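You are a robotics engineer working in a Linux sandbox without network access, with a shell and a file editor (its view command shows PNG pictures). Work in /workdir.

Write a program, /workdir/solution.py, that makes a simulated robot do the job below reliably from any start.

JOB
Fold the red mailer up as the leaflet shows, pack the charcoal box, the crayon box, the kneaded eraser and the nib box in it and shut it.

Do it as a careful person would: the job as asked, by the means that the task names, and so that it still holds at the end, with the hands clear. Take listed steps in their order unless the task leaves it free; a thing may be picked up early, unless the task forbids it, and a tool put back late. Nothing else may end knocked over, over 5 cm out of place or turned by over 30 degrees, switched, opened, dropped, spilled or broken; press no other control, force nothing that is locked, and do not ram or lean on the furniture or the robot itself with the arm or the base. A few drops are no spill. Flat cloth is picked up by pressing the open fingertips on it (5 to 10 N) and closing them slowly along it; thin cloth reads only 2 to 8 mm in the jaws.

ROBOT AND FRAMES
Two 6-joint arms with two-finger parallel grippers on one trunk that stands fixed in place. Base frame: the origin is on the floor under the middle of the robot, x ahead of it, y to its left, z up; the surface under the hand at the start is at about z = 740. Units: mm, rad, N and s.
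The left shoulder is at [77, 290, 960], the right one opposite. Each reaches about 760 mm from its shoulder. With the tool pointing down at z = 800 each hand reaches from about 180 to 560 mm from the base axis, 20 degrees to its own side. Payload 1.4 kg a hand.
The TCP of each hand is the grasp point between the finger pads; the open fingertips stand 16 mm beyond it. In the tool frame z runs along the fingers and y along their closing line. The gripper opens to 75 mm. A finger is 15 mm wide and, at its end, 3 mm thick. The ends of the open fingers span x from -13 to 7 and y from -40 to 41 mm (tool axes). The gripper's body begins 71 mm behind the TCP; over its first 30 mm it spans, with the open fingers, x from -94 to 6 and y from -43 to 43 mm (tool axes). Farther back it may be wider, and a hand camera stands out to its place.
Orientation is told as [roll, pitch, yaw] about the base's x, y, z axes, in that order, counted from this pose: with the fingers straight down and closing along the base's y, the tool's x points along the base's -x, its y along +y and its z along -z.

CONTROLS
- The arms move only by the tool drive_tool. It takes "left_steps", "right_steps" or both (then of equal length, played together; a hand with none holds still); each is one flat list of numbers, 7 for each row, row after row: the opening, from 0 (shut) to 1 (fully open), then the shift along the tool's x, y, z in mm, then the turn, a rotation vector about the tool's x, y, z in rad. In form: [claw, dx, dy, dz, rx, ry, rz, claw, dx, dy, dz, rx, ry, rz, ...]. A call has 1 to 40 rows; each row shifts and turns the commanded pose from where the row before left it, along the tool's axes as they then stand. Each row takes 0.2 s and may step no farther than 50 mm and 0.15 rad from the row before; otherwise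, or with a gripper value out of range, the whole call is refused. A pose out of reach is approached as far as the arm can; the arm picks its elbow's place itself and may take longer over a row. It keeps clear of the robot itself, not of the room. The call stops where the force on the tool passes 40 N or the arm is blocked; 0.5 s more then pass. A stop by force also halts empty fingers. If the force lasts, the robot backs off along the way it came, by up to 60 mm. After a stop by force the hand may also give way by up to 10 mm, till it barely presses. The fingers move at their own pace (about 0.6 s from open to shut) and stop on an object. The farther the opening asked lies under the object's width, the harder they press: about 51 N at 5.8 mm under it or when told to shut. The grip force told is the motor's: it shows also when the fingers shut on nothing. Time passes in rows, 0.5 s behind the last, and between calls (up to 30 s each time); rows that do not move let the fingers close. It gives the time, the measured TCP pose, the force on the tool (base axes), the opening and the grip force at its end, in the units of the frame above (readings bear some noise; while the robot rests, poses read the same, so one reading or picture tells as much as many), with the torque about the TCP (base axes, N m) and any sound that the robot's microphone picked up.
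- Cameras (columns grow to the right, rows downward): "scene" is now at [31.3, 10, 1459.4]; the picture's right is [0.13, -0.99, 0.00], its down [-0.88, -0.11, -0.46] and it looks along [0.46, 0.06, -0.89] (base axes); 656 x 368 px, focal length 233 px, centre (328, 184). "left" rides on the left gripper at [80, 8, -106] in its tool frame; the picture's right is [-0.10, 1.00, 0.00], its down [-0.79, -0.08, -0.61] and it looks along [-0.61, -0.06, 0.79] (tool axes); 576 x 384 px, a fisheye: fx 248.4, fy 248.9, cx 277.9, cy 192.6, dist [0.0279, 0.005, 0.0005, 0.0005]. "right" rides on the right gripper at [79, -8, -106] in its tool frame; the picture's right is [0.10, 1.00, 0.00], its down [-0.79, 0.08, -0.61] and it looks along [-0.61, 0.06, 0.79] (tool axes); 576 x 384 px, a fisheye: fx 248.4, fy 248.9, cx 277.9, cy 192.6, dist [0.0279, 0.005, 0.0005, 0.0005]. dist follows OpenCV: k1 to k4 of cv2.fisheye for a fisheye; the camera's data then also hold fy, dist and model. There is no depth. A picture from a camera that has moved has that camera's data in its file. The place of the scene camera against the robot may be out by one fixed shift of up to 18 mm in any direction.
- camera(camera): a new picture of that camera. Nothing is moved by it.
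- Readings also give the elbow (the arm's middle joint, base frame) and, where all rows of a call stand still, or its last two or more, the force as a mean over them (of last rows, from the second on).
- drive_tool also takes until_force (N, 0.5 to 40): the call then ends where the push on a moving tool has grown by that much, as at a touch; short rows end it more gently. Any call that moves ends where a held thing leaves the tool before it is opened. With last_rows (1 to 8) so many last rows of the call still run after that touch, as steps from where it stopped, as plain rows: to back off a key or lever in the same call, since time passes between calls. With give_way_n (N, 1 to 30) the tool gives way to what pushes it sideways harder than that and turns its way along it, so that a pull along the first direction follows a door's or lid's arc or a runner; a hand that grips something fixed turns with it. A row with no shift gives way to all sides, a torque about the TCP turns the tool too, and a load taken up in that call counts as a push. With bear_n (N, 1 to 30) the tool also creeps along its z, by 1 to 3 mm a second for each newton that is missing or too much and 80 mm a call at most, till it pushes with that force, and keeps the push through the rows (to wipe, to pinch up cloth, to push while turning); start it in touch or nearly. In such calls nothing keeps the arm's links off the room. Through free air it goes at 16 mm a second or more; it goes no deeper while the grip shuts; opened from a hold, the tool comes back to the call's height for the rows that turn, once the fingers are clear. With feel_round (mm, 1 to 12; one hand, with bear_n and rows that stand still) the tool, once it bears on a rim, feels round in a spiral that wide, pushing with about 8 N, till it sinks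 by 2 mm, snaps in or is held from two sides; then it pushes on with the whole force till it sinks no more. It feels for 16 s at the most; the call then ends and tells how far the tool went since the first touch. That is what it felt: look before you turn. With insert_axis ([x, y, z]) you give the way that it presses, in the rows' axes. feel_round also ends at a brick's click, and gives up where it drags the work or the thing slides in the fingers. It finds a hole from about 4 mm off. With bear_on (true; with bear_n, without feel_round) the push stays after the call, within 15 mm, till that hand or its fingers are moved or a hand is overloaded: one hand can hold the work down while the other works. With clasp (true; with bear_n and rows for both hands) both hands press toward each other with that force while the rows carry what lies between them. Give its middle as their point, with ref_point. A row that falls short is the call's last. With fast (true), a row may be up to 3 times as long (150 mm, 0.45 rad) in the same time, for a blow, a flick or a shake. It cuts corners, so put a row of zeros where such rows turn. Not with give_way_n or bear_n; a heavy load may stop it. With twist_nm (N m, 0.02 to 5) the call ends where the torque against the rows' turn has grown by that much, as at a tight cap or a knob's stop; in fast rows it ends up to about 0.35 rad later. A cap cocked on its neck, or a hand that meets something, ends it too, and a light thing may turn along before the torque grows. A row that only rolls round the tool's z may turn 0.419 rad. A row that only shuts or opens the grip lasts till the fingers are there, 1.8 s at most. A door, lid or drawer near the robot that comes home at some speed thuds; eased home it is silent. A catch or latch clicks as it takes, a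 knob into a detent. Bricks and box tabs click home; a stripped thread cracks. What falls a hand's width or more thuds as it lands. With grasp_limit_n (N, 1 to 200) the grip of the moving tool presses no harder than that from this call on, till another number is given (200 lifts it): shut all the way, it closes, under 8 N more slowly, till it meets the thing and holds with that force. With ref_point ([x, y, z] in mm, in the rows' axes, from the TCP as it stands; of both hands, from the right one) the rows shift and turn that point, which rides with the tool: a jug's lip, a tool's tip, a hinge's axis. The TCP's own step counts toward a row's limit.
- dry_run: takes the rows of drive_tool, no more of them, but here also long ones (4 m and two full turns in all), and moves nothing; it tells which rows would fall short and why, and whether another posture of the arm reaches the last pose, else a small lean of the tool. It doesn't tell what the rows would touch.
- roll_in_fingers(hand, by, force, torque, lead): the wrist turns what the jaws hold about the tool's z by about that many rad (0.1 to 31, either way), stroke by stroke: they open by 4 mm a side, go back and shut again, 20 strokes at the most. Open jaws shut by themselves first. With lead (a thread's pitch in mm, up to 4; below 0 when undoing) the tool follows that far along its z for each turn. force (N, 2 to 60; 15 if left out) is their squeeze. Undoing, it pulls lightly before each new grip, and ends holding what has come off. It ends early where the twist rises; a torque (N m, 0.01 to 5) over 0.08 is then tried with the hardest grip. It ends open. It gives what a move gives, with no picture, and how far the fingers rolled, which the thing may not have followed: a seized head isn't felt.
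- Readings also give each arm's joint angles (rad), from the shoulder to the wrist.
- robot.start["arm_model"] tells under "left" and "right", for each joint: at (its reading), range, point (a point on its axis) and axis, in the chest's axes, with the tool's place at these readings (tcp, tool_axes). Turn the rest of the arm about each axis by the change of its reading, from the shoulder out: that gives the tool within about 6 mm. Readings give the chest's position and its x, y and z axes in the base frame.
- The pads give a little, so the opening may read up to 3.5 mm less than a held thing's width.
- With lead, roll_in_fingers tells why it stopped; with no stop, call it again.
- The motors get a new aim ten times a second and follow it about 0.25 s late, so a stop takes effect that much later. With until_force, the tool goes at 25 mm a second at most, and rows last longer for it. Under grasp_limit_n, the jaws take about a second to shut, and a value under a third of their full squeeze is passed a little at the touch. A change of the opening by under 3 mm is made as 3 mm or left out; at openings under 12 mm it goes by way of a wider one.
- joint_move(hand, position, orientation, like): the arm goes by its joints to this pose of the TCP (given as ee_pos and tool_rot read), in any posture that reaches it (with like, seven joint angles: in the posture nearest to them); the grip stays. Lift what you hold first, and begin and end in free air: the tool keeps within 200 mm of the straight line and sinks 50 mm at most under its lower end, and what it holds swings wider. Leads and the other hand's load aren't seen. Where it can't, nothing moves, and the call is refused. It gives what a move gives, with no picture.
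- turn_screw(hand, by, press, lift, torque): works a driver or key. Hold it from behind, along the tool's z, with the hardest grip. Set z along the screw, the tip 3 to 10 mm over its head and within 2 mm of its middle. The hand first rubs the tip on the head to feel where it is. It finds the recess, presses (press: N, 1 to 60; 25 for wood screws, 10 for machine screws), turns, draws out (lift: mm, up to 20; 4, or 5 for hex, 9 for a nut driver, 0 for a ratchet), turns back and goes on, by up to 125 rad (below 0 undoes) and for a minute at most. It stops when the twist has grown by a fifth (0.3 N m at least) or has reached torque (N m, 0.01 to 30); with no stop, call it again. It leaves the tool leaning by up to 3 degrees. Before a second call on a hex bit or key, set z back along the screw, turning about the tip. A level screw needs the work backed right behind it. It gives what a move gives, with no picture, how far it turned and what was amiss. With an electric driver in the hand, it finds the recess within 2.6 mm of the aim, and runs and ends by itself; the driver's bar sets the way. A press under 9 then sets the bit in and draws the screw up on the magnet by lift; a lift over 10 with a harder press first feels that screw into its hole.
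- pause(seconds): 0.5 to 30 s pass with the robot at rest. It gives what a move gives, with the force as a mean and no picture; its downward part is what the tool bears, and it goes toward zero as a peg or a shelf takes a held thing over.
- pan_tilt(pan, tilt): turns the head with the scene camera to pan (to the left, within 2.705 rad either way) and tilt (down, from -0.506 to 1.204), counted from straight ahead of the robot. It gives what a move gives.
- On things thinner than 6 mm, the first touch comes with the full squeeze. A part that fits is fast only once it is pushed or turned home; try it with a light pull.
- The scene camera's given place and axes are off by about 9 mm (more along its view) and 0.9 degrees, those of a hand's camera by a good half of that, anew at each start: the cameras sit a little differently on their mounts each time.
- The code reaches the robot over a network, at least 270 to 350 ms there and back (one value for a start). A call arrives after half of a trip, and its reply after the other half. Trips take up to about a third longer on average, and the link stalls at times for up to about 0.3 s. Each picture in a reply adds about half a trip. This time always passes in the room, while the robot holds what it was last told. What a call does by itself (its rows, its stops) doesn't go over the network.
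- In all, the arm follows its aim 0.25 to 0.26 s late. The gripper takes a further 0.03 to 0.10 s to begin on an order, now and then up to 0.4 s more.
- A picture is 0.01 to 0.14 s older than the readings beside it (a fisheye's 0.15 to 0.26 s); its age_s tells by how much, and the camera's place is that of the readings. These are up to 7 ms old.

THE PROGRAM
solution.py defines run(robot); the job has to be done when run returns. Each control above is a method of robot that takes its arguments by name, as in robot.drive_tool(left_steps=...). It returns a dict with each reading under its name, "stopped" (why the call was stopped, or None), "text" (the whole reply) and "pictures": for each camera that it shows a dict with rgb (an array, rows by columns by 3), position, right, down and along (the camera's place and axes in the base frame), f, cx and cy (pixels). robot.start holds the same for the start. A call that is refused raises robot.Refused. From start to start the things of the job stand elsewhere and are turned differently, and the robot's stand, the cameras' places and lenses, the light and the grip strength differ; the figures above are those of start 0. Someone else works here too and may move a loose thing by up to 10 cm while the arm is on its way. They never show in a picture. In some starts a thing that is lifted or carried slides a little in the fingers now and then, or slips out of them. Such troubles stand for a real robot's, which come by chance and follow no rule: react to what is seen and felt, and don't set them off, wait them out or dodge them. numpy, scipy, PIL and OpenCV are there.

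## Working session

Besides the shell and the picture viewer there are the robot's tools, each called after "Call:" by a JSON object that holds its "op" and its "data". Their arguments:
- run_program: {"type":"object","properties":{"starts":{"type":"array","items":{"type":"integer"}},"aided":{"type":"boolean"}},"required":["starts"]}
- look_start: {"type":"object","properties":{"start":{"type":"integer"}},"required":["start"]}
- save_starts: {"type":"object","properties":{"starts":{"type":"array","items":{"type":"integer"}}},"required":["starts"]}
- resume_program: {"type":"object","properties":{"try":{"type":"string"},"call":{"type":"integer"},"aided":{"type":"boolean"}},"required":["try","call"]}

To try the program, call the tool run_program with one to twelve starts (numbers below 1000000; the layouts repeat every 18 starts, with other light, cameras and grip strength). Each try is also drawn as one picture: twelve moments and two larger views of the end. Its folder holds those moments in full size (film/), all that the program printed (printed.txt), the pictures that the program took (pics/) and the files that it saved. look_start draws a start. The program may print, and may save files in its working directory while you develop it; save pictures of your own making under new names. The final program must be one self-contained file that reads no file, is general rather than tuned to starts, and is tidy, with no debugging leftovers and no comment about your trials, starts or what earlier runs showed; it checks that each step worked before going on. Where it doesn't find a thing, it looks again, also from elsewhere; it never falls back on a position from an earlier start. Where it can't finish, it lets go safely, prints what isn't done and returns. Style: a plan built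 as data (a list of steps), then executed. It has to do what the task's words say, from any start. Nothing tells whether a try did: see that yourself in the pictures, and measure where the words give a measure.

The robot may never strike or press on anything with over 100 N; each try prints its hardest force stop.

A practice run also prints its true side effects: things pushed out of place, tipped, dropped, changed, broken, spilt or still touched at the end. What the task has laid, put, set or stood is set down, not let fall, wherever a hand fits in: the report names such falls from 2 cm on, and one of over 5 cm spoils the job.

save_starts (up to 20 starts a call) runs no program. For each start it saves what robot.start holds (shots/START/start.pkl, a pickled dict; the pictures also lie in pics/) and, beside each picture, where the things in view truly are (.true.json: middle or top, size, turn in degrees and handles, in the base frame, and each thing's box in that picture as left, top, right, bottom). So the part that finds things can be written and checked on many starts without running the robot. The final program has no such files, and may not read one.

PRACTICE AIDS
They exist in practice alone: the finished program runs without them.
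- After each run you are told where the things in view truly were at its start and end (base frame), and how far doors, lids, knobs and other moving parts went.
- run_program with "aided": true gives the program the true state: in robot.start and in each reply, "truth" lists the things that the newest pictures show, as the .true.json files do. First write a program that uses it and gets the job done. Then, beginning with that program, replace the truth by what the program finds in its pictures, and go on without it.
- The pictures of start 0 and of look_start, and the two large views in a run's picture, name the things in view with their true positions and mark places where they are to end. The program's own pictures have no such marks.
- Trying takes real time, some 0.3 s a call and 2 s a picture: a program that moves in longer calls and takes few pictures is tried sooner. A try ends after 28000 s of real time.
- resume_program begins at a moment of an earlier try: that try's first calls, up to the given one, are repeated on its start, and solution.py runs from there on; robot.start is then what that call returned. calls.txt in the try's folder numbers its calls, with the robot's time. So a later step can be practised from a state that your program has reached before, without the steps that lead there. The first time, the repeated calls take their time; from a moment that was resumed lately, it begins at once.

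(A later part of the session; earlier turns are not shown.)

```bash
cd /workdir && cat src/plan.py src/job.py src/dev.py src/res.py src/devjob.py
```

```text
Step = namedtuple('Step', 'name act creases done tries')


def bent(crease, least):
    return lambda job: job.angles[crease] >= least


def in_place(act):
    """The act, except that a flat blank that has been pushed off its place is first slid back."""
    return lambda job: (act if job.angles['back'] > 10 or job.lies_at(job.sideways(), 45, 18) else slide_round)(job)


PLAN = [
    Step('find the mailer and measure the arms', measure_arms, [], lambda job: job.measured, 3),
    Step('find the things to pack', find_items, [], lambda job: job.leftmost, 2),
    Step('make room', make_room, [], lambda job: not misplaced(job), 14),
    Step('slide the mailer round', slide_round, list(SPOTS), lambda job: job.lies_at(job.sideways(), 15, 7), 16),
    *[Step('press the %s wing flat' % WORKER[s], partial(press_flat, name='wing' + TAG[s]), ['wing' + TAG[s]],
           lambda job, s=s: job.angles['wing' + TAG[s]] < 25, 2) for s in (-1, 1)],
    Step("lift the front wall's edge", in_place(partial(lift_edge, name='front')), ['front'], bent('front', LIFTED), 8),
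    Step("lift the lid's edge", in_place(partial(lift_edge, name='tuck')), ['tuck'], bent('tuck', LIFTED), 8),
    Step('raise the back wall', in_place(raise_back), ['back', 'lid', 'tuck', 'back ear L', 'back ear R'], bent('back', 81), 6),
    Step('raise the front wall', raise_front, ['front'], bent('front', 38), 3),
    Step('turn the front wall to the robot', turn_round, [], partial(can_hold, s=1), 4),
    *[Step('fold the %s %s ear in' % (WORKER[s], wall), partial(fold_ear, s=s, wall=wall), [wall + ' ear' + TAG[s]],
           bent(wall + ' ear' + TAG[s], 65), 3) for s in (1, -1) for wall in ('front', 'back')],
    *[Step('roll the %s side wall in' % nth, fold_side, [name + tag for name in ('outer', 'top', 'wing') for tag in TAG.values()],
           lambda job, count=count: len(job.clicked) >= count, 5) for count, nth in ((1, 'first'), (2, 'second'))],
    Step("fold the lid's tuck flap", partial(tip_tuck, s=1), ['lid', 'tuck'], bent('tuck', 68), 3),
    *[Step("fold the lid's %s wing" % WORKER[s], partial(fold_wing, s=s), ['lid', 'wing' + TAG[s]],
           bent('wing' + TAG[s], 83), 3) for s in (1, -1)],
    *[Step('pack the ' + name, partial(pack, name=name), [], lambda job, name=name: name in job.packed, 6)
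      for name in SLOTS],
    Step('shut the lid', partial(shut, s=1), ['lid', 'tuck'], bent('lid', 79), 3),
]


def back_off(job):
    """Eases off, opens the jaws a little and draws both hands back along their fingers and to their sides."""
    for hand in sorted(HANDS, key=lambda hand: hand == job.holder):
        arm = job.arms[hand]
        way = arm.here(arm.goal.opening)
        opened = way.but(opening=arm.width + 20)
        with suppress(Trouble):
            job.move({hand: [way, opened, opened, opened.but(-45 * way.R[:, 2])]}, 10, grasp_limit_n=200)
        with suppress(Trouble):
            job.home(hand)
    if job.holder:
        job.holder, job.angles['front'] = None, job.front_rest


def attempt(job, step, act):
    try:
        act(job)
    except Trouble as trouble:
        print('%s: %s' % (step.name, trouble))
        job.tell([f.name + ':%d' % f.lineno for f in traceback.extract_tb(trouble.__traceback__)][1:5])
        back_off(job)


def carry_out(job, step):
    """Tries a step till it is seen to be done; tells whether it is."""
    for _ in range(step.tries):
        if job.views and step.done(job):
            break
        job.begin(step)
        if job.views or not job.measured:
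            attempt(job, step, step.act)
        if job.measured and not job.views:
            attempt(job, step, lambda job: job.look(*step.creases))
    return job.views and step.done(job)


def run(robot):
    job = Job(robot)
    for number, step in enumerate(PLAN):
        if not carry_out(job, step):
            back_off(job)
            print('Not done: ' + '; '.join(step.name for step in PLAN[number:]))
            return
    print('The mailer is folded, packed and shut.')
BENCH = pose(None, (0, 0, TABLE))


def upright(camera):
    return tool(EZ, unit(np.asarray(camera) * [1, 1, 0]))


def toward_shoulder(hand, at):
    return unit([60.0 - at[0], 300.0 * SIDE[hand] - at[1], 0.0])


def arc(hand, a, b):
    """Waypoints along a straight line, the wrist turning joint by joint."""
    qa, qb = [joints(hand, way.pose)[0] for way in (a, b)]
    return [a] + [b.but((1 - t) * (a.at - b.at), R=forward(hand, qa + t * (qb - qa))[:3, :3]) for t in (0.25, 0.5, 0.75)] + [b]


def easiest(options, least=0.06):
    """Of (merit, choice) pairs, the best choice."""
    merit, choice = max(options, key=lambda option: option[0], default=(-np.inf, None))
    if merit < least:
        raise Trouble('it lies out of reach')
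    return choice


def cheapest(options):
    return easiest(((-cost, choice) for cost, choice in options), -1e6)


class Job(Rig):
    """The arms together with what is known of the mailer: its pose and its creases' angles."""

    def __init__(self, robot):
        super().__init__(robot)
        self.measured, self.box, self.angles = False, None, dict.fromkeys(PANELS, 0.0)
        self.holder, self.front_rest = None, 0.0
        self.misses = Counter()
        self.items, self.parked, self.packed = {}, set(), set()
        self.clicked, self.latched = set(), {}
        self.leaflet = self.far = self.near = self.leftmost = None
        self.flaws = {'scene': np.zeros(6), **{hand: arm.flaws for hand, arm in self.arms.items()}}

    def shot(self, camera):
        return Shot(camera, self.robot.camera(camera=camera)['pictures'][camera], self.arms)

    def view(self, camera):
        return self.shot(camera).view(self.flaws)

    def outlooks(self):
        """Views from the head and the free hands: first from their places at the sides, then from elsewhere."""
        free = [hand for hand in HANDS if not self.arms[hand].goal.force.any()]
        self.home(*free)
        for x, y, z in ((300, 420, 170), (450, 340, 220), (300, 230, 240), (340, 300, 160)):
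            yield [self.view(camera) for camera in ('scene', *free)]
            spots = {hand: (x, y * SIDE[hand], z) for hand in free}
            self.travel({hand: [Way(upright(toward_shoulder(hand, at)), at, 0)] * 3 for hand, at in spots.items()}, 110, BENCH)

    def look(self, *creases):
        """Finds the mailer anew; the named creases may have moved far."""
        for least, views in zip((0.72, 0.68, 0.64, 0.6), self.outlooks()):
            share, box, angles = track(views, self.box, self.angles, creases)
            self.share = share
            if share > least:
                self.views, self.box, self.angles = views, box, {**angles, **self.latched}
                return
        raise Trouble('the mailer is not seen clearly')

    def lies_at(self, goal, within, degrees):
        return (np.linalg.norm(self.box[:3, 3] - goal[:3, 3]) < within
                and abs(place_of(inv(goal) @ self.box)[2]) < np.radians(degrees))

    def sideways(self):
        """Where the long walls are raised: with the front wall to the right and the lid to the left."""
        return placed(min(max(430.0, self.near + 150), self.far - 245), -75, 100)

    def facing(self):
        """Where the rest is done: with the front wall toward the robot."""
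        return on_table(min(415.0, self.far - 195), 0, -np.pi / 2)

    def room(self, hand, ways, box=None):
        """The least ease of some ways, counting also the table's edge, the leaflet and the other hand's place."""
        least, box = np.inf, self.box if box is None else box
        for way in ways:
            T = box @ way.pose
            least = min(least, ease(hand, T))
            if least < 0:
                break
            if way.force.any():
                q, _, lead = self.arms[hand].solve(way.carried(box))
                least = min(least, ease(hand, forward(hand, q + lead)) - 0.05)
            x, y, z = np.vstack(arm_parts(hand, T, 0)[:-2]).T
            edge = apply(T, TIP)[0] - self.near if way.at[2] < 10 else np.inf
            least = min(least, min(edge, self.far - (x - 0.15 * (z - TABLE)).max(), 220 + (y * SIDE[hand]).min()) / 100)
        return least

    def clear_height(self):
        return 50.0 if self.angles['front'] < 8 else 100.0

    def go(self, hand, *ways, speed=25.0, frame=None, **options):
        self.move({hand: ways}, speed, self.box if frame is None else frame, **options)

    def goal(self, hand):
        return self.arms[hand].goal.carried(inv(self.box))

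    def where(self, hand, point=TIP):
        return apply(inv(self.box) @ self.arms[hand].now(), point)

    def travel(self, goals, height=0.0, frame=None, **options):
        """Takes hands through the air, no lower than a height."""
        paths = {}
        for hand, ways in goals.items():
            ways = [way.carried(self.box if frame is None else frame) for way in ways]
            ends = [self.arms[hand].goal.free().about(TIP), ways[0].about(TIP)]
            paths[hand] = arc(hand, *[way.but(max(0.0, TABLE + height - way.at[2]) * EZ) for way in ends]) + ways
        self.move(paths, 40.0, **options)

    def home(self, *hands):
        ways = {hand: Way(upright(-EX), (340, 300 * SIDE[hand], TABLE + 160), 0) for hand in hands}
        away = {hand: [way] * 2 for hand, way in ways.items() if np.abs(self.arms[hand].goal.pose - way.pose).max() > 0.01}
        if away:
            self.travel(away, 110, np.eye(4))
        for hand in away:
            self.settle(hand)

    def stand_aside(self, *hands):
        self.travel({hand: [Way(upright(swung(-EX, EY, 45 * SIDE[hand])), (290, 440 * SIDE[hand], 200), 0)] * 3
                     for hand in hands or HANDS}, 110, BENCH)

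    def bent(self, name, angle):
        """Notes where a crease springs back to from an angle."""
        self.angles[name] = max(self.angles[name], 0.68 * angle - 15)

    def let_up(self, hand, shift=70 * EZ):
        way = self.goal(hand)
        self.go(hand, way.free(), way.free(6 * EZ), way.free(14 * EZ), way.free(shift))
import pickle as _pk


class Logged:
    def __init__(self, robot):
        self.r = robot; self.start = robot.start; self.Refused = robot.Refused
        self.log = [('start', {}, self._slim(robot.start))]; self.notes = []; self.states = {}

    def _slim(self, r):
        r = dict(r)
        r['pictures'] = {c: {k: v for k, v in p.items() if k != 'rgb'} for c, p in r.get('pictures', {}).items()}
        return r

    def __getattr__(self, name):
        def f(**kw):
            try:
                r = getattr(self.r, name)(**kw)
            except self.Refused as e:
                self.log.append((name, kw, {'refused': str(e), 'pictures': {}}))
                raise
            self.log.append((name, kw, self._slim(r)))
            return r
        return f

    def note(self, *a):
        self.notes.append((len(self.log) - 1,) + a)

    def dump(self):
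        _pk.dump((self.log, self.notes), open('log.pkl', 'wb')); _pk.dump(self.states, open('states.pkl', 'wb'))


_out = open('out.txt', 'w')


def print(*a, end='\n'):
    _out.write(' '.join(str(x) for x in a) + end); _out.flush()
np.set_printoptions(suppress=True, linewidth=200)
RESUME=None
FIRST=0
LAST=99
FROM=None
import traceback,time as _time
SHORT={'front wall':'front','back wall':'back','lid':'lid','lid tuck flap':'tuck','tuck flap':'tuck'}
for _t,_n in (('L','left'),('R','right')):
    SHORT.update({_n+' '+k:v+' '+_t for k,v in {'front ear':'front ear','back ear':'back ear','outer wall':'outer','wall top':'top','inner wall':'inner','lid wing':'wing'}.items()})
class Dev(Job):
    def __init__(s,robot):
        if RESUME: robot.start['pictures']={h:dict(position=[0,0,0],right=[1,0,0],down=[0,1,0],along=[0,0,1]) for h in HANDS}
        Job.__init__(s,robot); s.r=robot; s.off=None; s.true=None; s.ang={}; s.things={}; s.fresh=set(); s.shots=[]; s.looks=[]; s.step=0; s.told={}
        if RESUME:
            st=_pk.loads(RESUME)
            for h,d in st.pop('arms').items(): d['goal']=Way(*d['goal']);s.arms[h].__dict__.update(d)
            s.__dict__.update(st)
            if s.leaflet is None: s.leaflet=np.array([(s.far+.15*z,y,740+z) for y in range(-250,110,10) for z in range(0,260,10)])
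    def n(s): return FIRST+len(s.r.log)-1
    def tell(s,*a): print('   ',*a)
    def tell_seek(s,name,views,merit,place):
        e=(place_of(inv(s.off@s.things[name])@place)*[1,1,57.3]) if name in s.things and s.off is not None else np.zeros(3);e[2]=(e[2]+90)%180-90
        if merit<0.75 or np.abs(e).max()>5: print('    seek',name,[v.name[0] for v in views],round(merit,2),place_of(place).round(1),'err',e.round())
    def begin(s,step):
        s.step=PLAN.index(step);s.r.states[s.n()]=s.state()
        print('==',s.n(),step.name,'t=%d'%[l[2]['time_s'] for l in s.r.log if 'time_s' in l[2]][-1])
    def state(s):
        st={k:v for k,v in s.__dict__.items() if k not in('r','robot','arms','views','shots','looks','heard','misses')}
        st['arms']={h:dict(a.__dict__,goal=(a.goal.R,a.goal.at,a.goal.opening,a.goal.force,a.goal.point,a.goal.torque)) for h,a in s.arms.items()}
        return _pk.dumps(st)
    def move(s,*a,**k):
        n=len(s.heard)
        try: Job.move(s,*a,**k)
        finally:
            ex=[l for l in s.heard[n:].replace('time_s','\ntime_s').split('\n') if l and not l.startswith(('left_','right_','left joints','right joints','chest','head','time','stops so'))]
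            if ex: print('%4d TEXT'%s.n(),[l[:75] for l in ex])
            s.r.states[s.n()]=s.state()
    def shot(s,c):
        x=Job.shot(s,c);s.shots.append((s.n(),dict(x.__dict__,picture=dict(x.picture,rgb=cv2.imencode('.png',x.picture['rgb'])[1]))))
        for t in s.r.log[-1][2].get('truth',[]):
            if t['name']=='red mailer': s.true=on_table(*t['centre'][:2],np.radians(t['yaw'])); s.m=t
            elif 'now' in t: n=SHORT.get(t['name'][11:],t['name'][11:]);s.ang[n]=t['now'];s.fresh.add(n)
            elif 'centre' in t and 'yaw' in t: s.things[t['name']]=on_table(*t['centre'][:2],np.radians(t['yaw']))
        return x
    def truly(s):
        if s.true is None: return print()
        if s.off is None: s.off=s.box@inv(s.true)
        new={k:v for k,v in s.ang.items() if abs(v-s.told.get(k,0))>2.5};s.told.update(new)
        print(' | true',(place_of(inv(s.box)@s.off@s.true)*[1,1,57.3]).round().astype(int),'z %d tilt %d'%(s.m['centre'][2]-741,s.m['tilt']) if s.m['tilt'] else '',{k:round(v) for k,v in new.items()} or '')
    def note(s,tag,h,*cams):
        a=s.arms[h];g=s.goal(h)
        print('%4d'%s.n(),tag,h[0],'off',(s.where(h,g.point)-g.at).round().astype(int),'F',(s.box[:3,:3].T@a.felt(g.point)).round().astype(int),'w',a.width,end='')
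        if 'truth' in s.r.start:
            for c in dict.fromkeys(cams or [h]): s.shot(c)
        s.truly()
    def look(s,*creases):
        s.fresh=set();before=(s.box.copy(),dict(s.angles));s.share=-1
        try: Job.look(s,*creases)
        finally:
            s.looks.append((s.n(),len(s.views),before,creases,s.box.copy(),dict(s.angles),{k:s.ang[k] for k in s.fresh}))
            print('%4d look q %.2f moved'%(s.n(),s.share),(place_of(inv(before[0])@s.box)*[1,1,57.3]).round().astype(int),{k:round(s.angles[k]) for k in s.angles if k in creases or abs(s.angles[k]-before[1][k])>2.5} or '',
                  *['ERR %s %+d'%(k,s.angles[k]-s.ang[k]) for k in s.fresh if k in (*WATCHED,*creases) and abs(s.angles[k]-s.ang[k])>4],end='');s.truly()
            s.r.states[s.n()]=s.state()
def run(robot):
    robot=Logged(robot);job=Dev(robot)
    try:
        if RESUME: job.look()
        for step in PLAN[[p.name for p in PLAN].index(FROM) if FROM else job.step:LAST]:
            if not carry_out(job,step): print('FAILED',step.name);back_off(job);break
        else: print('DONE')
    except Exception: print(traceback.format_exc()[-1200:])
    finally:
        print('cpu',round(_time.process_time()));robot.dump();_pk.dump((job.shots,job.looks,job.flaws,job.off),open('shots.pkl','wb'))
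```

```bash
cd /workdir && cat src/kin.py src/cam.py src/model.py src/calib.py src/shape.py src/arm.py src/flap.py
```

```text
import copy
import re
from collections import Counter, namedtuple
from contextlib import suppress
from functools import cache, partial
from itertools import product

import numpy as np
import cv2
from scipy.ndimage import gaussian_filter1d
from scipy.spatial import ConvexHull
from scipy.spatial.transform import Rotation as Rot

HANDS = ('left', 'right')
SIDE = {'left': 1.0, 'right': -1.0}
DOWN = np.diag([-1.0, 1.0, -1.0])
EX, EY, EZ = np.eye(3)
UPPER, FORE, FORE_BEND, WRIST, PALM, CRANK = 264.0, 252.2, 0.2402, 74.0, 166.3, 44.0
Q_LOW = np.array([-2.58, -1.53, 0.04, -1.53, 0.04, -2.05])
Q_HIGH = np.array([3.01, 2.05, 3.05, 1.53, 3.10, 2.05])


def unit(v):
    v = np.asarray(v, float)
    return v / np.linalg.norm(v)


def turn(v):
    return cv2.Rodrigues(np.asarray(v, float))[0]


def rotvec(R):
    return Rot.from_matrix(R).as_rotvec()


def pose(R=None, p=(0, 0, 0)):
    T = np.eye(4)
    if R is not None:
        T[:3, :3] = R
    T[:3, 3] = p
    return T


def inv(T):
    return pose(T[:3, :3].T, -T[:3, :3].T @ T[:3, 3])


def apply(T, points):
    return np.asarray(points, float) @ T[:3, :3].T + T[:3, 3]


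def read_pose(reply, hand):
    return pose(Rot.from_euler('xyz', reply[hand + '_tool_rot']).as_matrix() @ DOWN, reply[hand + '_ee_pos'])


def chain(hand, q):
    """Tool pose, joint axes and points on them for six joint angles."""
    s = SIDE[hand]
    out = np.array([np.cos(q[0]), -s * np.sin(q[0]), 0.0])
    n = np.array([-out[1], out[0], 0.0])

    def way(a):
        return np.sin(a) * out + np.cos(a) * EZ
    foot = np.array([60.0, 300.0 * s, 960.0])
    shoulder = foot + 20.0 * out
    elbow = shoulder + UPPER * way(q[1])
    wrist = elbow + FORE * way(q[1] + q[2] - FORE_BEND)
    pitch = q[1] + q[2] + q[3]
    d, a = way(pitch), way(pitch - np.pi / 2)
    knuckle = wrist + WRIST * d
    R = turn(s * a * (q[4] - np.pi / 2)) @ np.column_stack([-a, n, d]) @ turn(-s * q[5] * EZ)
    T = pose(R, knuckle + PALM * R[:, 2] + CRANK * R[:, 0])
    axes = np.array([-s * EZ, n, n, n, s * a, -s * R[:, 2]])
    return T, axes, np.array([foot, shoulder, elbow, wrist, knuckle, knuckle])


def forward(hand, q):
    return chain(hand, q)[0]


def jacobian(hand, q):
    T, axes, points = chain(hand, q)
    return np.vstack([np.cross(axes, T[:3, 3] - points).T, axes.T])


def joints(hand, T):
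    """Joint angles for a tool pose and how far (rad) they are from the nearest limit."""
    s = SIDE[hand]
    R = T[:3, :3]
    k = T[:3, 3] - PALM * R[:, 2] - CRANK * R[:, 0] - np.array([60.0, 300.0 * s, 960.0])
    out = unit([k[0], k[1], 0.0])
    n = np.array([-out[1], out[0], 0.0])
    pitch = np.arctan2(R[:, 2] @ out, R[2, 2]) % (2 * np.pi)
    d = np.sin(pitch) * out + np.cos(pitch) * EZ
    a = -np.cos(pitch) * out + np.sin(pitch) * EZ
    swing = np.arcsin(np.clip(R[:, 2] @ n, -1, 1))
    rest = (turn(a * swing) @ np.column_stack([-a, n, d])).T @ R
    w = k - WRIST * d - 20.0 * out
    r = np.linalg.norm(w)
    c = (r * r - UPPER ** 2 - FORE ** 2) / (2 * UPPER * FORE)
    bend = np.arccos(np.clip(c, -1, 1))
    q1 = np.arctan2(w @ out, w[2]) - np.arctan2(FORE * np.sin(bend), UPPER + FORE * np.cos(bend))
    q2 = bend + FORE_BEND
    q = np.array([-s * np.arctan2(out[1], out[0]), q1, q2, pitch - q1 - q2,
                  np.pi / 2 + s * swing, -s * np.arctan2(rest[1, 0], rest[0, 0])])
    return q, min((q - Q_LOW).min(), (Q_HIGH - q).min(), (UPPER + FORE - 8.0 - r) / 200.0)
def camera_pose(picture):
    u, _, vt = np.linalg.svd(np.column_stack([picture['right'], picture['down'], picture['along']]))
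    return pose(u @ vt, picture['position'])


def project(picture, p):
    """Pixels of points that are given in the camera's own axes."""
    r = np.maximum(np.hypot(p[..., 0], p[..., 1]), 1e-9)
    if 'dist' in picture:
        t = np.arctan2(r, p[..., 2])
        k, t2 = picture['dist'], t * t
        scale = t * (1 + t2 * (k[0] + t2 * (k[1] + t2 * (k[2] + t2 * k[3])))) / r
    else:
        scale = 1.0 / np.maximum(p[..., 2], 1e-3)
    return np.stack([picture['cx'] - 0.5 + picture['f'] * scale * p[..., 0],
                     picture['cy'] - 0.5 + picture.get('fy', picture['f']) * scale * p[..., 1]], -1)


def rays(picture, pixels):
    """Unit directions, in the camera's own axes, of pixels."""
    pixels = np.asarray(pixels, float)
    x = (pixels[..., 0] + 0.5 - picture['cx']) / picture['f']
    y = (pixels[..., 1] + 0.5 - picture['cy']) / picture.get('fy', picture['f'])
    d = np.maximum(np.hypot(x, y), 1e-9)
    if 'dist' in picture:
        t, k = d.copy(), picture['dist']
        for _ in range(8):
            t2 = t * t
            t = d / (1 + t2 * (k[0] + t2 * (k[1] + t2 * (k[2] + t2 * k[3]))))
    else:
        t = np.arctan(d)
    return np.stack([x / d * np.sin(t), y / d * np.sin(t), np.cos(t)], -1)
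TABLE, CARD = 740.0, 3.0


def mirrored(half):
    return half + [(-x, y) for x, y in half[::-1]]


def blank():
    """The mailer's panels, flat: name -> parent, point on the crease, crease axis, outline."""
    panels = {
        'floor': (None, (0, 51.6), -EX, mirrored([(98.2, -51.6), (98.2, 51.6)])),
        'front': ('floor', (0, -51.6), -EX,
                  mirrored([(4, -93.6), (9, -97.5), (10.5, -103.7), (94.8, -103.7), (94.8, -51.6)])),
        'back': ('floor', (0, 51.6), EX, mirrored([(94.8, 51.6), (94.8, 104.5)])),
        'lid': ('back', (0, 104.5), EX, mirrored([(86.9, 104.5), (86.9, 203.8)])),
        'tuck': ('lid', (0, 203.8), EX,
                 mirrored([(82.3, 203.8), (81.6, 232.0), (77.5, 241.0), (69.5, 247.3), (60.0, 249.4)])),
    }
    ear = [(94.8, 54.7), (138.0, 54.7), (141.5, 58.0), (141.5, 85.9), (115.4, 100.8), (94.8, 101.5)]
    for tag, s in (('L', -1), ('R', 1)):
        for name, parent, crease, outline in (
                ('front ear', 'front', 94.8, [(x, -y) for x, y in ear[::-1]]),
                ('back ear', 'back', 94.8, ear),
                ('outer', 'floor', 98.2, [(98.2, -52.6), (151.2, -52.6), (151.2, 52.6), (98.2, 52.6)]),
                ('top', 'outer ' + tag, 151.2, [(151.2, -48.8), (158.2, -48.6), (158.2, 48.6), (151.2, 48.8)]),
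                ('inner', 'top ' + tag, 158.2, [(158.2, -48.6), (207.9, -45.5), (207.9, 45.5), (158.2, 48.6)]),
                ('wing', 'lid', 86.9, [(86.9, 107.5), (99.3, 109.6), (113.4, 121.4), (130.0, 147.4),
                                       (130.0, 181.0), (86.9, 196.4)])):
            panels[name + ' ' + tag] = (parent, (s * crease, 0), -s * EY, [(s * x, y) for x, y in outline[::s]])
    return {name: (parent, np.array([*at, 0.0]), axis, np.array([(x, y, 0.0) for x, y in outline]))
            for name, (parent, at, axis, outline) in panels.items()}


PANELS = blank()


def frames(angles):
    """Each panel's flat coordinates -> the box's axes (origin on the table), for crease angles in degrees."""
    out = {}
    for name, (parent, at, axis, _) in PANELS.items():
        R = turn(axis * np.radians(angles.get(name, 0.0)))
        out[name] = (out[parent] if parent else pose(None, CARD / 2 * EZ)) @ pose(R, at - R @ at)
    return out


def on_table(x, y, yaw):
    return pose(turn(yaw * EZ), (x, y, TABLE))


def place_of(T):
    return np.array([T[0, 3], T[1, 3], np.arctan2(T[1, 0], T[0, 0])])


def along_outline(outline, step, margin):
    """Points along a panel's outline, and the outline's direction at each."""
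    points, ways = [], []
    for a, b in zip(outline, np.roll(outline, -1, 0)):
        length = np.linalg.norm(b - a)
        if length > 2 * margin:
            t = np.linspace(margin, length - margin, int(length / step) + 2)
            points.append(a + t[:, None] * (b - a) / length)
            ways.append(np.tile((b - a) / length, (len(t), 1)))
    return np.vstack(points), np.vstack(ways)


def rims():
    """Points round every panel of the flat blank: place, direction, the panel's number, and whether card ends there."""
    points, ways = zip(*[along_outline(outline, 5.0, 3.0) for *_, outline in PANELS.values()])
    owners = np.repeat(np.arange(len(PANELS)), list(map(len, points)))
    points, ways = np.vstack(points), np.vstack(ways)
    cut = np.array([all(cv2.pointPolygonTest(outline[:, :2].astype(np.float32), (float(x), float(y)), True) < -3.5
                        for *_, outline in PANELS.values()) for x, y, _ in points + 5.0 * np.cross(ways, EZ)])
    crease = np.any([(np.abs(np.cross(points - at, axis)[:, 2]) < 0.3) & np.isin(owners, [k, NAMES.index(parent)])
                     for k, (parent, at, axis, _) in enumerate(PANELS.values()) if parent], 0)
    return points, ways, owners, cut, crease


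def panel_map():
    """The number of the panel, counted from 1, at each millimetre of the flat blank."""
    numbers = np.zeros((2 * MAP_REACH + 1, 2 * MAP_REACH + 1), np.uint8)
    for k, (*_, outline) in enumerate(PANELS.values()):
        cv2.fillPoly(numbers, [(outline[:, 1::-1] + MAP_REACH).round().astype(np.int32)], k + 1)
    return numbers


def hangs_on(name):
    return [name] + hangs_on(PANELS[name][0]) if name else []


NAMES, MAP_REACH = list(PANELS), 260
RIM, RIM_WAYS, RIM_PANEL, RIM_OPEN, RIM_CREASE = rims()
PANEL_MAP = panel_map()
MOVED_BY = np.array([[crease in hangs_on(name) for crease in NAMES[1:]] for name in NAMES])
FLAT_EDGES = RIM[RIM_OPEN] + CARD * EZ, RIM_WAYS[RIM_OPEN]
LINK_MASS = np.array([1.5, 1.0, 0.45, 0.4, 0.6])
STIFFNESS = np.array([80.0, 80.0, 80.0, 10.0, 10.0, 10.0])
FLAWS = {'zero': (np.zeros(6), [0.015, 0.012, 0.012, 0.04, 0.04, 0.02]),
         'sag': (0.053 / STIFFNESS, 0.012 / STIFFNESS),
         'play': (np.array([2.2, 2.2, 2.2, 1.3, 1.3, 1.3]) * 1e-3, [6e-4] * 6),
         'stand': (np.zeros(6), [0.005, 0.005, 0.005, 6, 6, 3]),
         'mount': (np.zeros(6), [0.008, 0.008, 0.008, 4, 4, 4]),
         'lens': (np.zeros(3), [1.5, 1.5, 1.0])}
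FLAW_MEAN, FLAW_SPREAD = [np.concatenate([v[i] for v in FLAWS.values()]) for i in (0, 1)]


def twist(x):
    return pose(turn(x[:3]), x[3:6])


def gravity(hand, q):
    """The torque (N m) that the arm's own weight puts on each joint."""
    T, axes, at = chain(hand, q)
    centres = np.array([(at[1] + at[2]) / 2, (at[2] + at[3]) / 2, 0.2 * at[3] + 0.8 * at[4],
                        at[4] + 20 * T[:3, 2], at[4] + 75 * T[:3, 2] + 8 * T[:3, 0]])
    load = np.triu(np.ones((6, 5)), -1) * LINK_MASS
    lever = load @ centres - load.sum(1)[:, None] * at
    return 9.81e-3 * (axes[:, 1] * lever[:, 0] - axes[:, 0] * lever[:, 1])


def true_pose(hand, flaws, q, load):
    """Where the tool truly is when the motors read q and the joints bear this load."""
    middle = pose(None, (400, 0, TABLE))
    return (middle @ twist(flaws[18:24]) @ inv(middle)
            @ forward(hand, q + flaws[:6] + flaws[6:12] * load + flaws[12:18] * np.tanh(load / 0.05)))
def block(xs, ys, zs):
    return np.array([(x, y, z) for x in xs for y in ys for z in zs], float)


def rod(a, b, radius):
    u = unit(np.cross(b - a, [0.3, 0.5, 0.1]))
    v = np.cross(unit(b - a), u)
    return np.array([end + radius * (np.cos(t) * u + np.sin(t) * v)
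                     for end in (a, b) for t in np.arange(8) * np.pi / 4])


def hand_parts(hand, width):
    """The hand as the corners of convex parts, in tool axes."""
    cuts = [(16, -6, 7, 2.5), (0, -17, 7.5, 4), (-24, -38, 9, 10), (-36, -55, 9.5, 15), (-47, -94, 10, 20),
            (-64, -94, 10, 24)]
    parts = [np.vstack([block((x0, x1), (s * width / 2, s * (width / 2 + thick)), [z]) for z, x0, x1, thick in pair])
             for s in (-1, 1) for pair in zip(cuts, cuts[1:])]
    y = 8 * SIDE[hand]
    return parts + [block((-94, 10), (-43, 43), (-82, -55)), block((-94, -70), (-18, 18), (-112, -82)),
                    rod(np.array([-44, 0, -82]), np.array([-44, 0, -195]), 31),
                    block((-20, 72), (y - 8, y + 8), (-126, -114)), block((68, 100), (y - 15, y + 15), (-136, -104))]


def arm_parts(hand, T, width):
    """The hand, wrist and arm as convex parts in the base frame."""
    _, axes, at = chain(hand, joints(hand, T)[0])
    out = SIDE[hand] * axes[4]
    return [apply(T, part) for part in hand_parts(hand, width)] + [
        rod(at[4] + 25 * out, at[4] + 90 * out, 32), rod(at[3] - 36 * axes[3], at[3] + 36 * axes[3], 36),
        rod(at[3], at[4] + 60 * out, 30), rod(at[2], at[3], 68), rod(at[1], at[2], 60)]


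def clears(hand, way, points, margin):
    """Whether an arm at a waypoint keeps off those of some points that stand above the table."""
    points = points[points[:, 2] > TABLE + 12]
    for part in arm_parts(hand, way.pose, way.opening):
        near = points[((points > part.min(0) - margin) & (points < part.max(0) + margin)).all(1)]
        if len(near):
            planes = ConvexHull(part).equations
            if (near @ planes[:, :3].T + planes[:, 3]).max(1).min() < margin:
                return False
    return True
TIP = np.array([0.0, 0.0, 16.0])
LAG = np.array([4.8, 6.0, 9.0, 6.8, 7.3, 6.2]) * 1e-3
LAG_BY_LOAD = np.array([0.0, 0.85, 0.0, 2.0, 4.0, 0.0]) * 1e-3


class Trouble(Exception):
    """A step could not be done."""


class Way:
    """A waypoint: the tool's turn, where a point of it is, the jaws' opening and the force put on things there."""

    def __init__(self, R, at, opening, force=(0, 0, 0), point=TIP, torque=(0, 0, 0)):
        self.R, self.opening = R, float(opening)
        self.at, self.force, self.point, self.torque = [np.array(v, float) for v in (at, force, point, torque)]
        self.pose = pose(R, self.at - R @ self.point)

    def but(self, shift=0.0, **changes):
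        kept = dict(R=self.R, at=self.at + shift, opening=self.opening, force=self.force, point=self.point,
                    torque=self.torque)
        return Way(**{**kept, **changes})

    def free(self, shift=0.0, **changes):
        return self.but(shift, **{'force': (0, 0, 0), 'torque': (0, 0, 0), **changes})

    def carried(self, T):
        R = T[:3, :3]
        return Way(R @ self.R, apply(T, self.at), self.opening, R @ self.force, self.point, R @ self.torque)

    def about(self, point):
        lever = self.R @ (self.point - point)
        return self.but(-lever, point=point, torque=self.torque + np.cross(lever, self.force))

    def toward(self, other, t):
        start = self.about(other.point)
        at, force, torque = [(1 - t) * getattr(start, k) + t * getattr(other, k) for k in ('at', 'force', 'torque')]
        return Way(self.R @ turn(t * rotvec(self.R.T @ other.R)), at, other.opening, force, other.point, torque)

    def rows_to(self, other, speed):
        start = self.about(other.point)
        return 1 + int(max(np.linalg.norm(other.at - start.at) / speed,
                           np.linalg.norm(rotvec(self.R.T @ other.R)) / min(0.11, 0.04 + speed / 200),
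                           np.linalg.norm((other.force - self.force) * [1, 1, 0.4]) / 1.3,
                           abs(other.opening - self.opening) / 20))


class Arm:
    """Turns true tool poses into rows for the motors, allowing for the arm's flaws and its joints' friction."""

    def __init__(self, hand, reply):
        self.hand = hand
        self.flaws = FLAW_MEAN.copy()
        self.heading = np.zeros(6)
        self.read(reply)
        self.rest(self.reading, 75.0)
        self.mount = inv(self.reading) @ camera_pose(reply['pictures'][hand])

    def read(self, reply):
        self.reading = read_pose(reply, self.hand)
        self.q = joints(self.hand, self.reading)[0]
        self.width = reply[self.hand + '_grip_width']

    def rest(self, command, opening):
        """Starts afresh from where the hand has come to rest."""
        self.command, self.aim = command, self.q
        self.goal = self.here(opening)

    def trail(self):
        return joints(self.hand, self.command)[0] - self.q

    def load(self):
        return gravity(self.hand, self.q) - STIFFNESS * self.trail()

    def now(self):
        return true_pose(self.hand, self.flaws, self.q, self.load())

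    def here(self, opening, point=TIP):
        T = self.now()
        return Way(T[:3, :3], apply(T, point), opening, point=point)

    def felt(self, point=TIP):
        """The force that a point of the tool puts on what it touches, from how far the joints trail."""
        J = jacobian(self.hand, self.q)
        J = (J[:3] + np.cross(J[3:].T, self.reading[:3, :3] @ point).T) / 1e3
        friction = LAG + LAG_BY_LOAD * np.abs(self.load())
        return np.linalg.lstsq((J / (STIFFNESS * friction)).T, self.trail() / friction - 0.8 * self.heading,
                               rcond=None)[0]

    def solve(self, way):
        """Motor angles that truly give this waypoint, their room to the limits, and the lead the command needs."""
        wrench = np.r_[way.force, way.about(np.zeros(3)).torque] / 1e3
        q, room = joints(self.hand, way.pose)
        for _ in range(3):
            push, weight = jacobian(self.hand, q).T @ wrench, gravity(self.hand, q)
            lead = push / STIFFNESS + self.heading * (LAG + LAG_BY_LOAD * np.abs(weight - push))
            truly = true_pose(self.hand, self.flaws, q, weight - STIFFNESS * lead)
            q, room = joints(self.hand, way.pose @ inv(truly) @ forward(self.hand, q))
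        return q, room, lead

    def row(self, way):
        self.heading = np.clip(self.heading + (self.solve(way)[0] - self.aim) / 0.003, -1, 1)
        self.aim, _, lead = self.solve(way)
        command = forward(self.hand, self.aim + lead)
        step = inv(self.command) @ command
        shift, spin = step[:3, 3], rotvec(step[:3, :3])
        share = 1 / max(1.0, np.linalg.norm(shift) / 49.0, np.linalg.norm(spin) / 0.148)
        self.command, self.goal = self.command @ pose(turn(share * spin), share * shift), way
        return [min(1.0, max(0.0, way.opening / 75.0)), *(share * shift), *(share * spin)]


class Rig:
    """Both arms, driven together along waypoints."""

    def __init__(self, robot):
        self.robot = robot
        self.arms = {hand: Arm(hand, robot.start) for hand in HANDS}
        self.heard, self.views = '', []

    def read(self, reply):
        """Takes in the reply to a move, which outdates the last views."""
        self.heard, self.views = self.heard + reply['text'], []
        for arm in self.arms.values():
            arm.read(reply)
        return reply

    def move(self, paths, speed=25.0, frame=np.eye(4), **options):
        """Takes each hand through its waypoints, the n-th ones together; speed is in mm a row."""
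        last, rows = {hand: self.arms[hand].goal for hand in paths}, []
        for k in range(max(map(len, paths.values()))):
            ahead = {hand: path[min(k, len(path) - 1)].carried(frame) for hand, path in paths.items()}
            n = max(last[hand].rows_to(ahead[hand], speed) for hand in paths)
            rows += [{hand: last[hand].toward(ahead[hand], (i + 1) / n) for hand in paths} for i in range(n)]
            last = ahead
        for hand in paths:
            if min(self.arms[hand].solve(row[hand])[1] for row in rows) < -0.01:
                raise Trouble('the %s hand cannot reach far enough' % hand)
        while rows:
            rows = rows[self.play(rows[:40], options):]

    def play(self, rows, options):
        """Sends rows to the robot and tells how many of them it ran."""
        steps, commands = {hand + '_steps': [] for hand in rows[0]}, []
        for row in rows:
            for hand, way in row.items():
                steps[hand + '_steps'] += map(float, self.arms[hand].row(way))
            commands.append({hand: arm.command for hand, arm in self.arms.items()})
        reply = self.read(self.robot.drive_tool(**steps, **options))
        why, short = reply['stopped'] or '', re.search(r'out of reach.*?row (\d+)', reply['text'])
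        if not (why or short):
            return len(rows)
        pressing = {hand: [arm.goal] for hand, arm in self.arms.items() if hand not in rows[0] and arm.goal.force.any()}
        for hand, arm in self.arms.items():
            arm.rest(arm.reading if why else commands[int(short.group(1)) - 1][hand], arm.goal.opening)
        row = re.search(r'row (\d+)', why)
        if 'left the tool' not in why:
            raise Trouble('a move was cut short: ' + (why or 'out of reach'))
        if pressing:
            self.move(pressing)
        return max(1, int(row.group(1))) if row else len(rows)

    def settle(self, hand):
        """Sends a hand that is in free air outright to the pose that its rows should have added up to."""
        command = self.arms[hand].command
        with suppress(self.robot.Refused):
            self.read(self.robot.joint_move(hand=hand, position=command[:3, 3].tolist(),
                                            orientation=Rot.from_matrix(command[:3, :3] @ DOWN).as_euler('xyz').tolist()))
CORNER = TIP + 6.0 * EX
MIDDLE = np.array([0.0, 35.0, 0.0])
PINCH_ANGLE, SLIDE_ANGLE = 42.0, 70.0


def swung(a, b, degrees):
    return np.cos(np.radians(degrees)) * np.asarray(a) + np.sin(np.radians(degrees)) * np.asarray(b)


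def tool(back, camera, lean=0.0):
    """Tool axes with the wrist toward back, then leaned toward the side that the camera is on."""
    z = -swung(back, camera, lean)
    y = unit(np.cross(z, camera))
    return np.column_stack([np.cross(y, z), y, z])


def fingertip(R, toward, opening, outside=0.0):
    """The tool point at the corner of the finger that lies toward a direction."""
    return CORNER + (opening / 2 + outside) * np.sign(R[:, 1] @ toward) * EY


def ease(hand, T):
    """How well an arm holds a pose: the room in its joints, and between its wrist and the stand's plate."""
    q, room = joints(hand, T)
    _, axes, at = chain(hand, q)
    balls = np.array([at[3], (at[2] + at[3]) / 2, at[4] + 60 * SIDE[hand] * axes[4], at[4],
                      *apply(T, [(85, 0, -120), (-70, 0, -85)])])
    gap = np.hypot(np.maximum(balls[:, 0] - 150, 0), np.maximum(balls[:, 2] - 895, 0))
    return min(room, (gap - [52, 46, 46, 36, 27, 46]).min() / 100)


def placed(x, y, degrees):
    """The box's pose with the blank's middle at x, y, turned from where the lid points straight ahead."""
    return on_table(x, y, np.radians(degrees - 90)) @ pose(None, -MIDDLE)


def slide(start, end, haste=2.5):
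    """Poses of the box on its way from one to another, turning about the blank's middle."""
    a, b = apply(start, MIDDLE), apply(end, MIDDLE)
    spin = rotvec(end[:3, :3] @ start[:3, :3].T)
    count = 1 + int(max(np.linalg.norm(spin) / 0.13, np.linalg.norm(b - a) / 30))
    return [pose(turn(t * spin) @ start[:3, :3], a + min(1.0, haste * t) * (b - a)) @ pose(None, -MIDDLE)
            for t in np.linspace(0, 1, count + 1)[1:]]


class Grip:
    """A way for one hand to take a flap whose crease lies on the table."""

    def __init__(self, hand, name, hinge, length, camera, lean):
        self.hand, self.name, self.length, self.lean = hand, name, length, lean
        self.hinge, self.axis = np.array([*hinge, CARD / 2]), PANELS[name][2]
        self.out, self.camera = np.cross(EZ, self.axis), camera * self.axis

    def along(self, angle):
        return swung(self.out, EZ, angle)

    def tool(self, angle):
        return tool(self.along(angle), self.camera, self.lean)

    def way(self, angle, depth, opening=0.0, press=0.0, torque=0.0):
        lever = (self.length - depth) * self.along(angle)
        return Way(self.tool(angle), self.hinge + lever, opening, -press * EZ, CORNER,
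                   torque * self.axis + press * np.cross(lever, EZ))

    def ease(self, box, angles, depth=15.0):
        return min(ease(self.hand, box @ self.way(angle, depth).pose) for angle in angles)

    def ways_to_take(self):
        edge = self.hinge + self.length * self.out
        return [Way(self.tool(PINCH_ANGLE), edge + 15 * self.out, 0), self.way(PINCH_ANGLE, 15)]

    def ways_to_slide(self):
        return [self.way(SLIDE_ANGLE, 20), self.way(SLIDE_ANGLE - 8, -35)]

    def prying(self, angle, opening, press=0.0, torque=0.0, push=0.0):
        """The jaws span the flap, with one finger on the card just beyond its crease."""
        return Way(self.tool(angle), self.hinge - 11 * self.out + EZ, opening, -press * EZ - push * self.out,
                   fingertip(self.tool(90), -self.out, self.length + 11), torque * self.axis)

    def ways_to_pry(self):
        return [self.prying(86, 0, 22, -300, 7), self.prying(127, 0, 22, 160, 7), self.prying(127, 0),
                self.prying(86, 0).but(55 * EZ), Way(self.tool(90), self.hinge + 55 * self.out, 0)]


SPOTS = {'front': ([(-40, -51.6), (40, -51.6)], 52.1, 0), 'tuck': ([(-35, 203.8), (0, 203.8), (35, 203.8)], 45.6, 0),
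         **{name + tag: ([(s * x, y)], length, bother) for tag, s in ((' L', -1), (' R', 1))
            for name, x, y, length, bother in (('front ear', 94.8, -73, 46.7, 1), ('wing', 86.9, 164, 43.1, 8))}}


@cache
def grips(name):
    hinges, length, _ = SPOTS[name]
    return [Grip(hand, name, hinge + 4 * camera * PANELS[name][2][:2], length, camera, lean)
            for hand in HANDS for hinge in hinges for camera in (-1, 1) for lean in (0, 8, 19, 32)]
```

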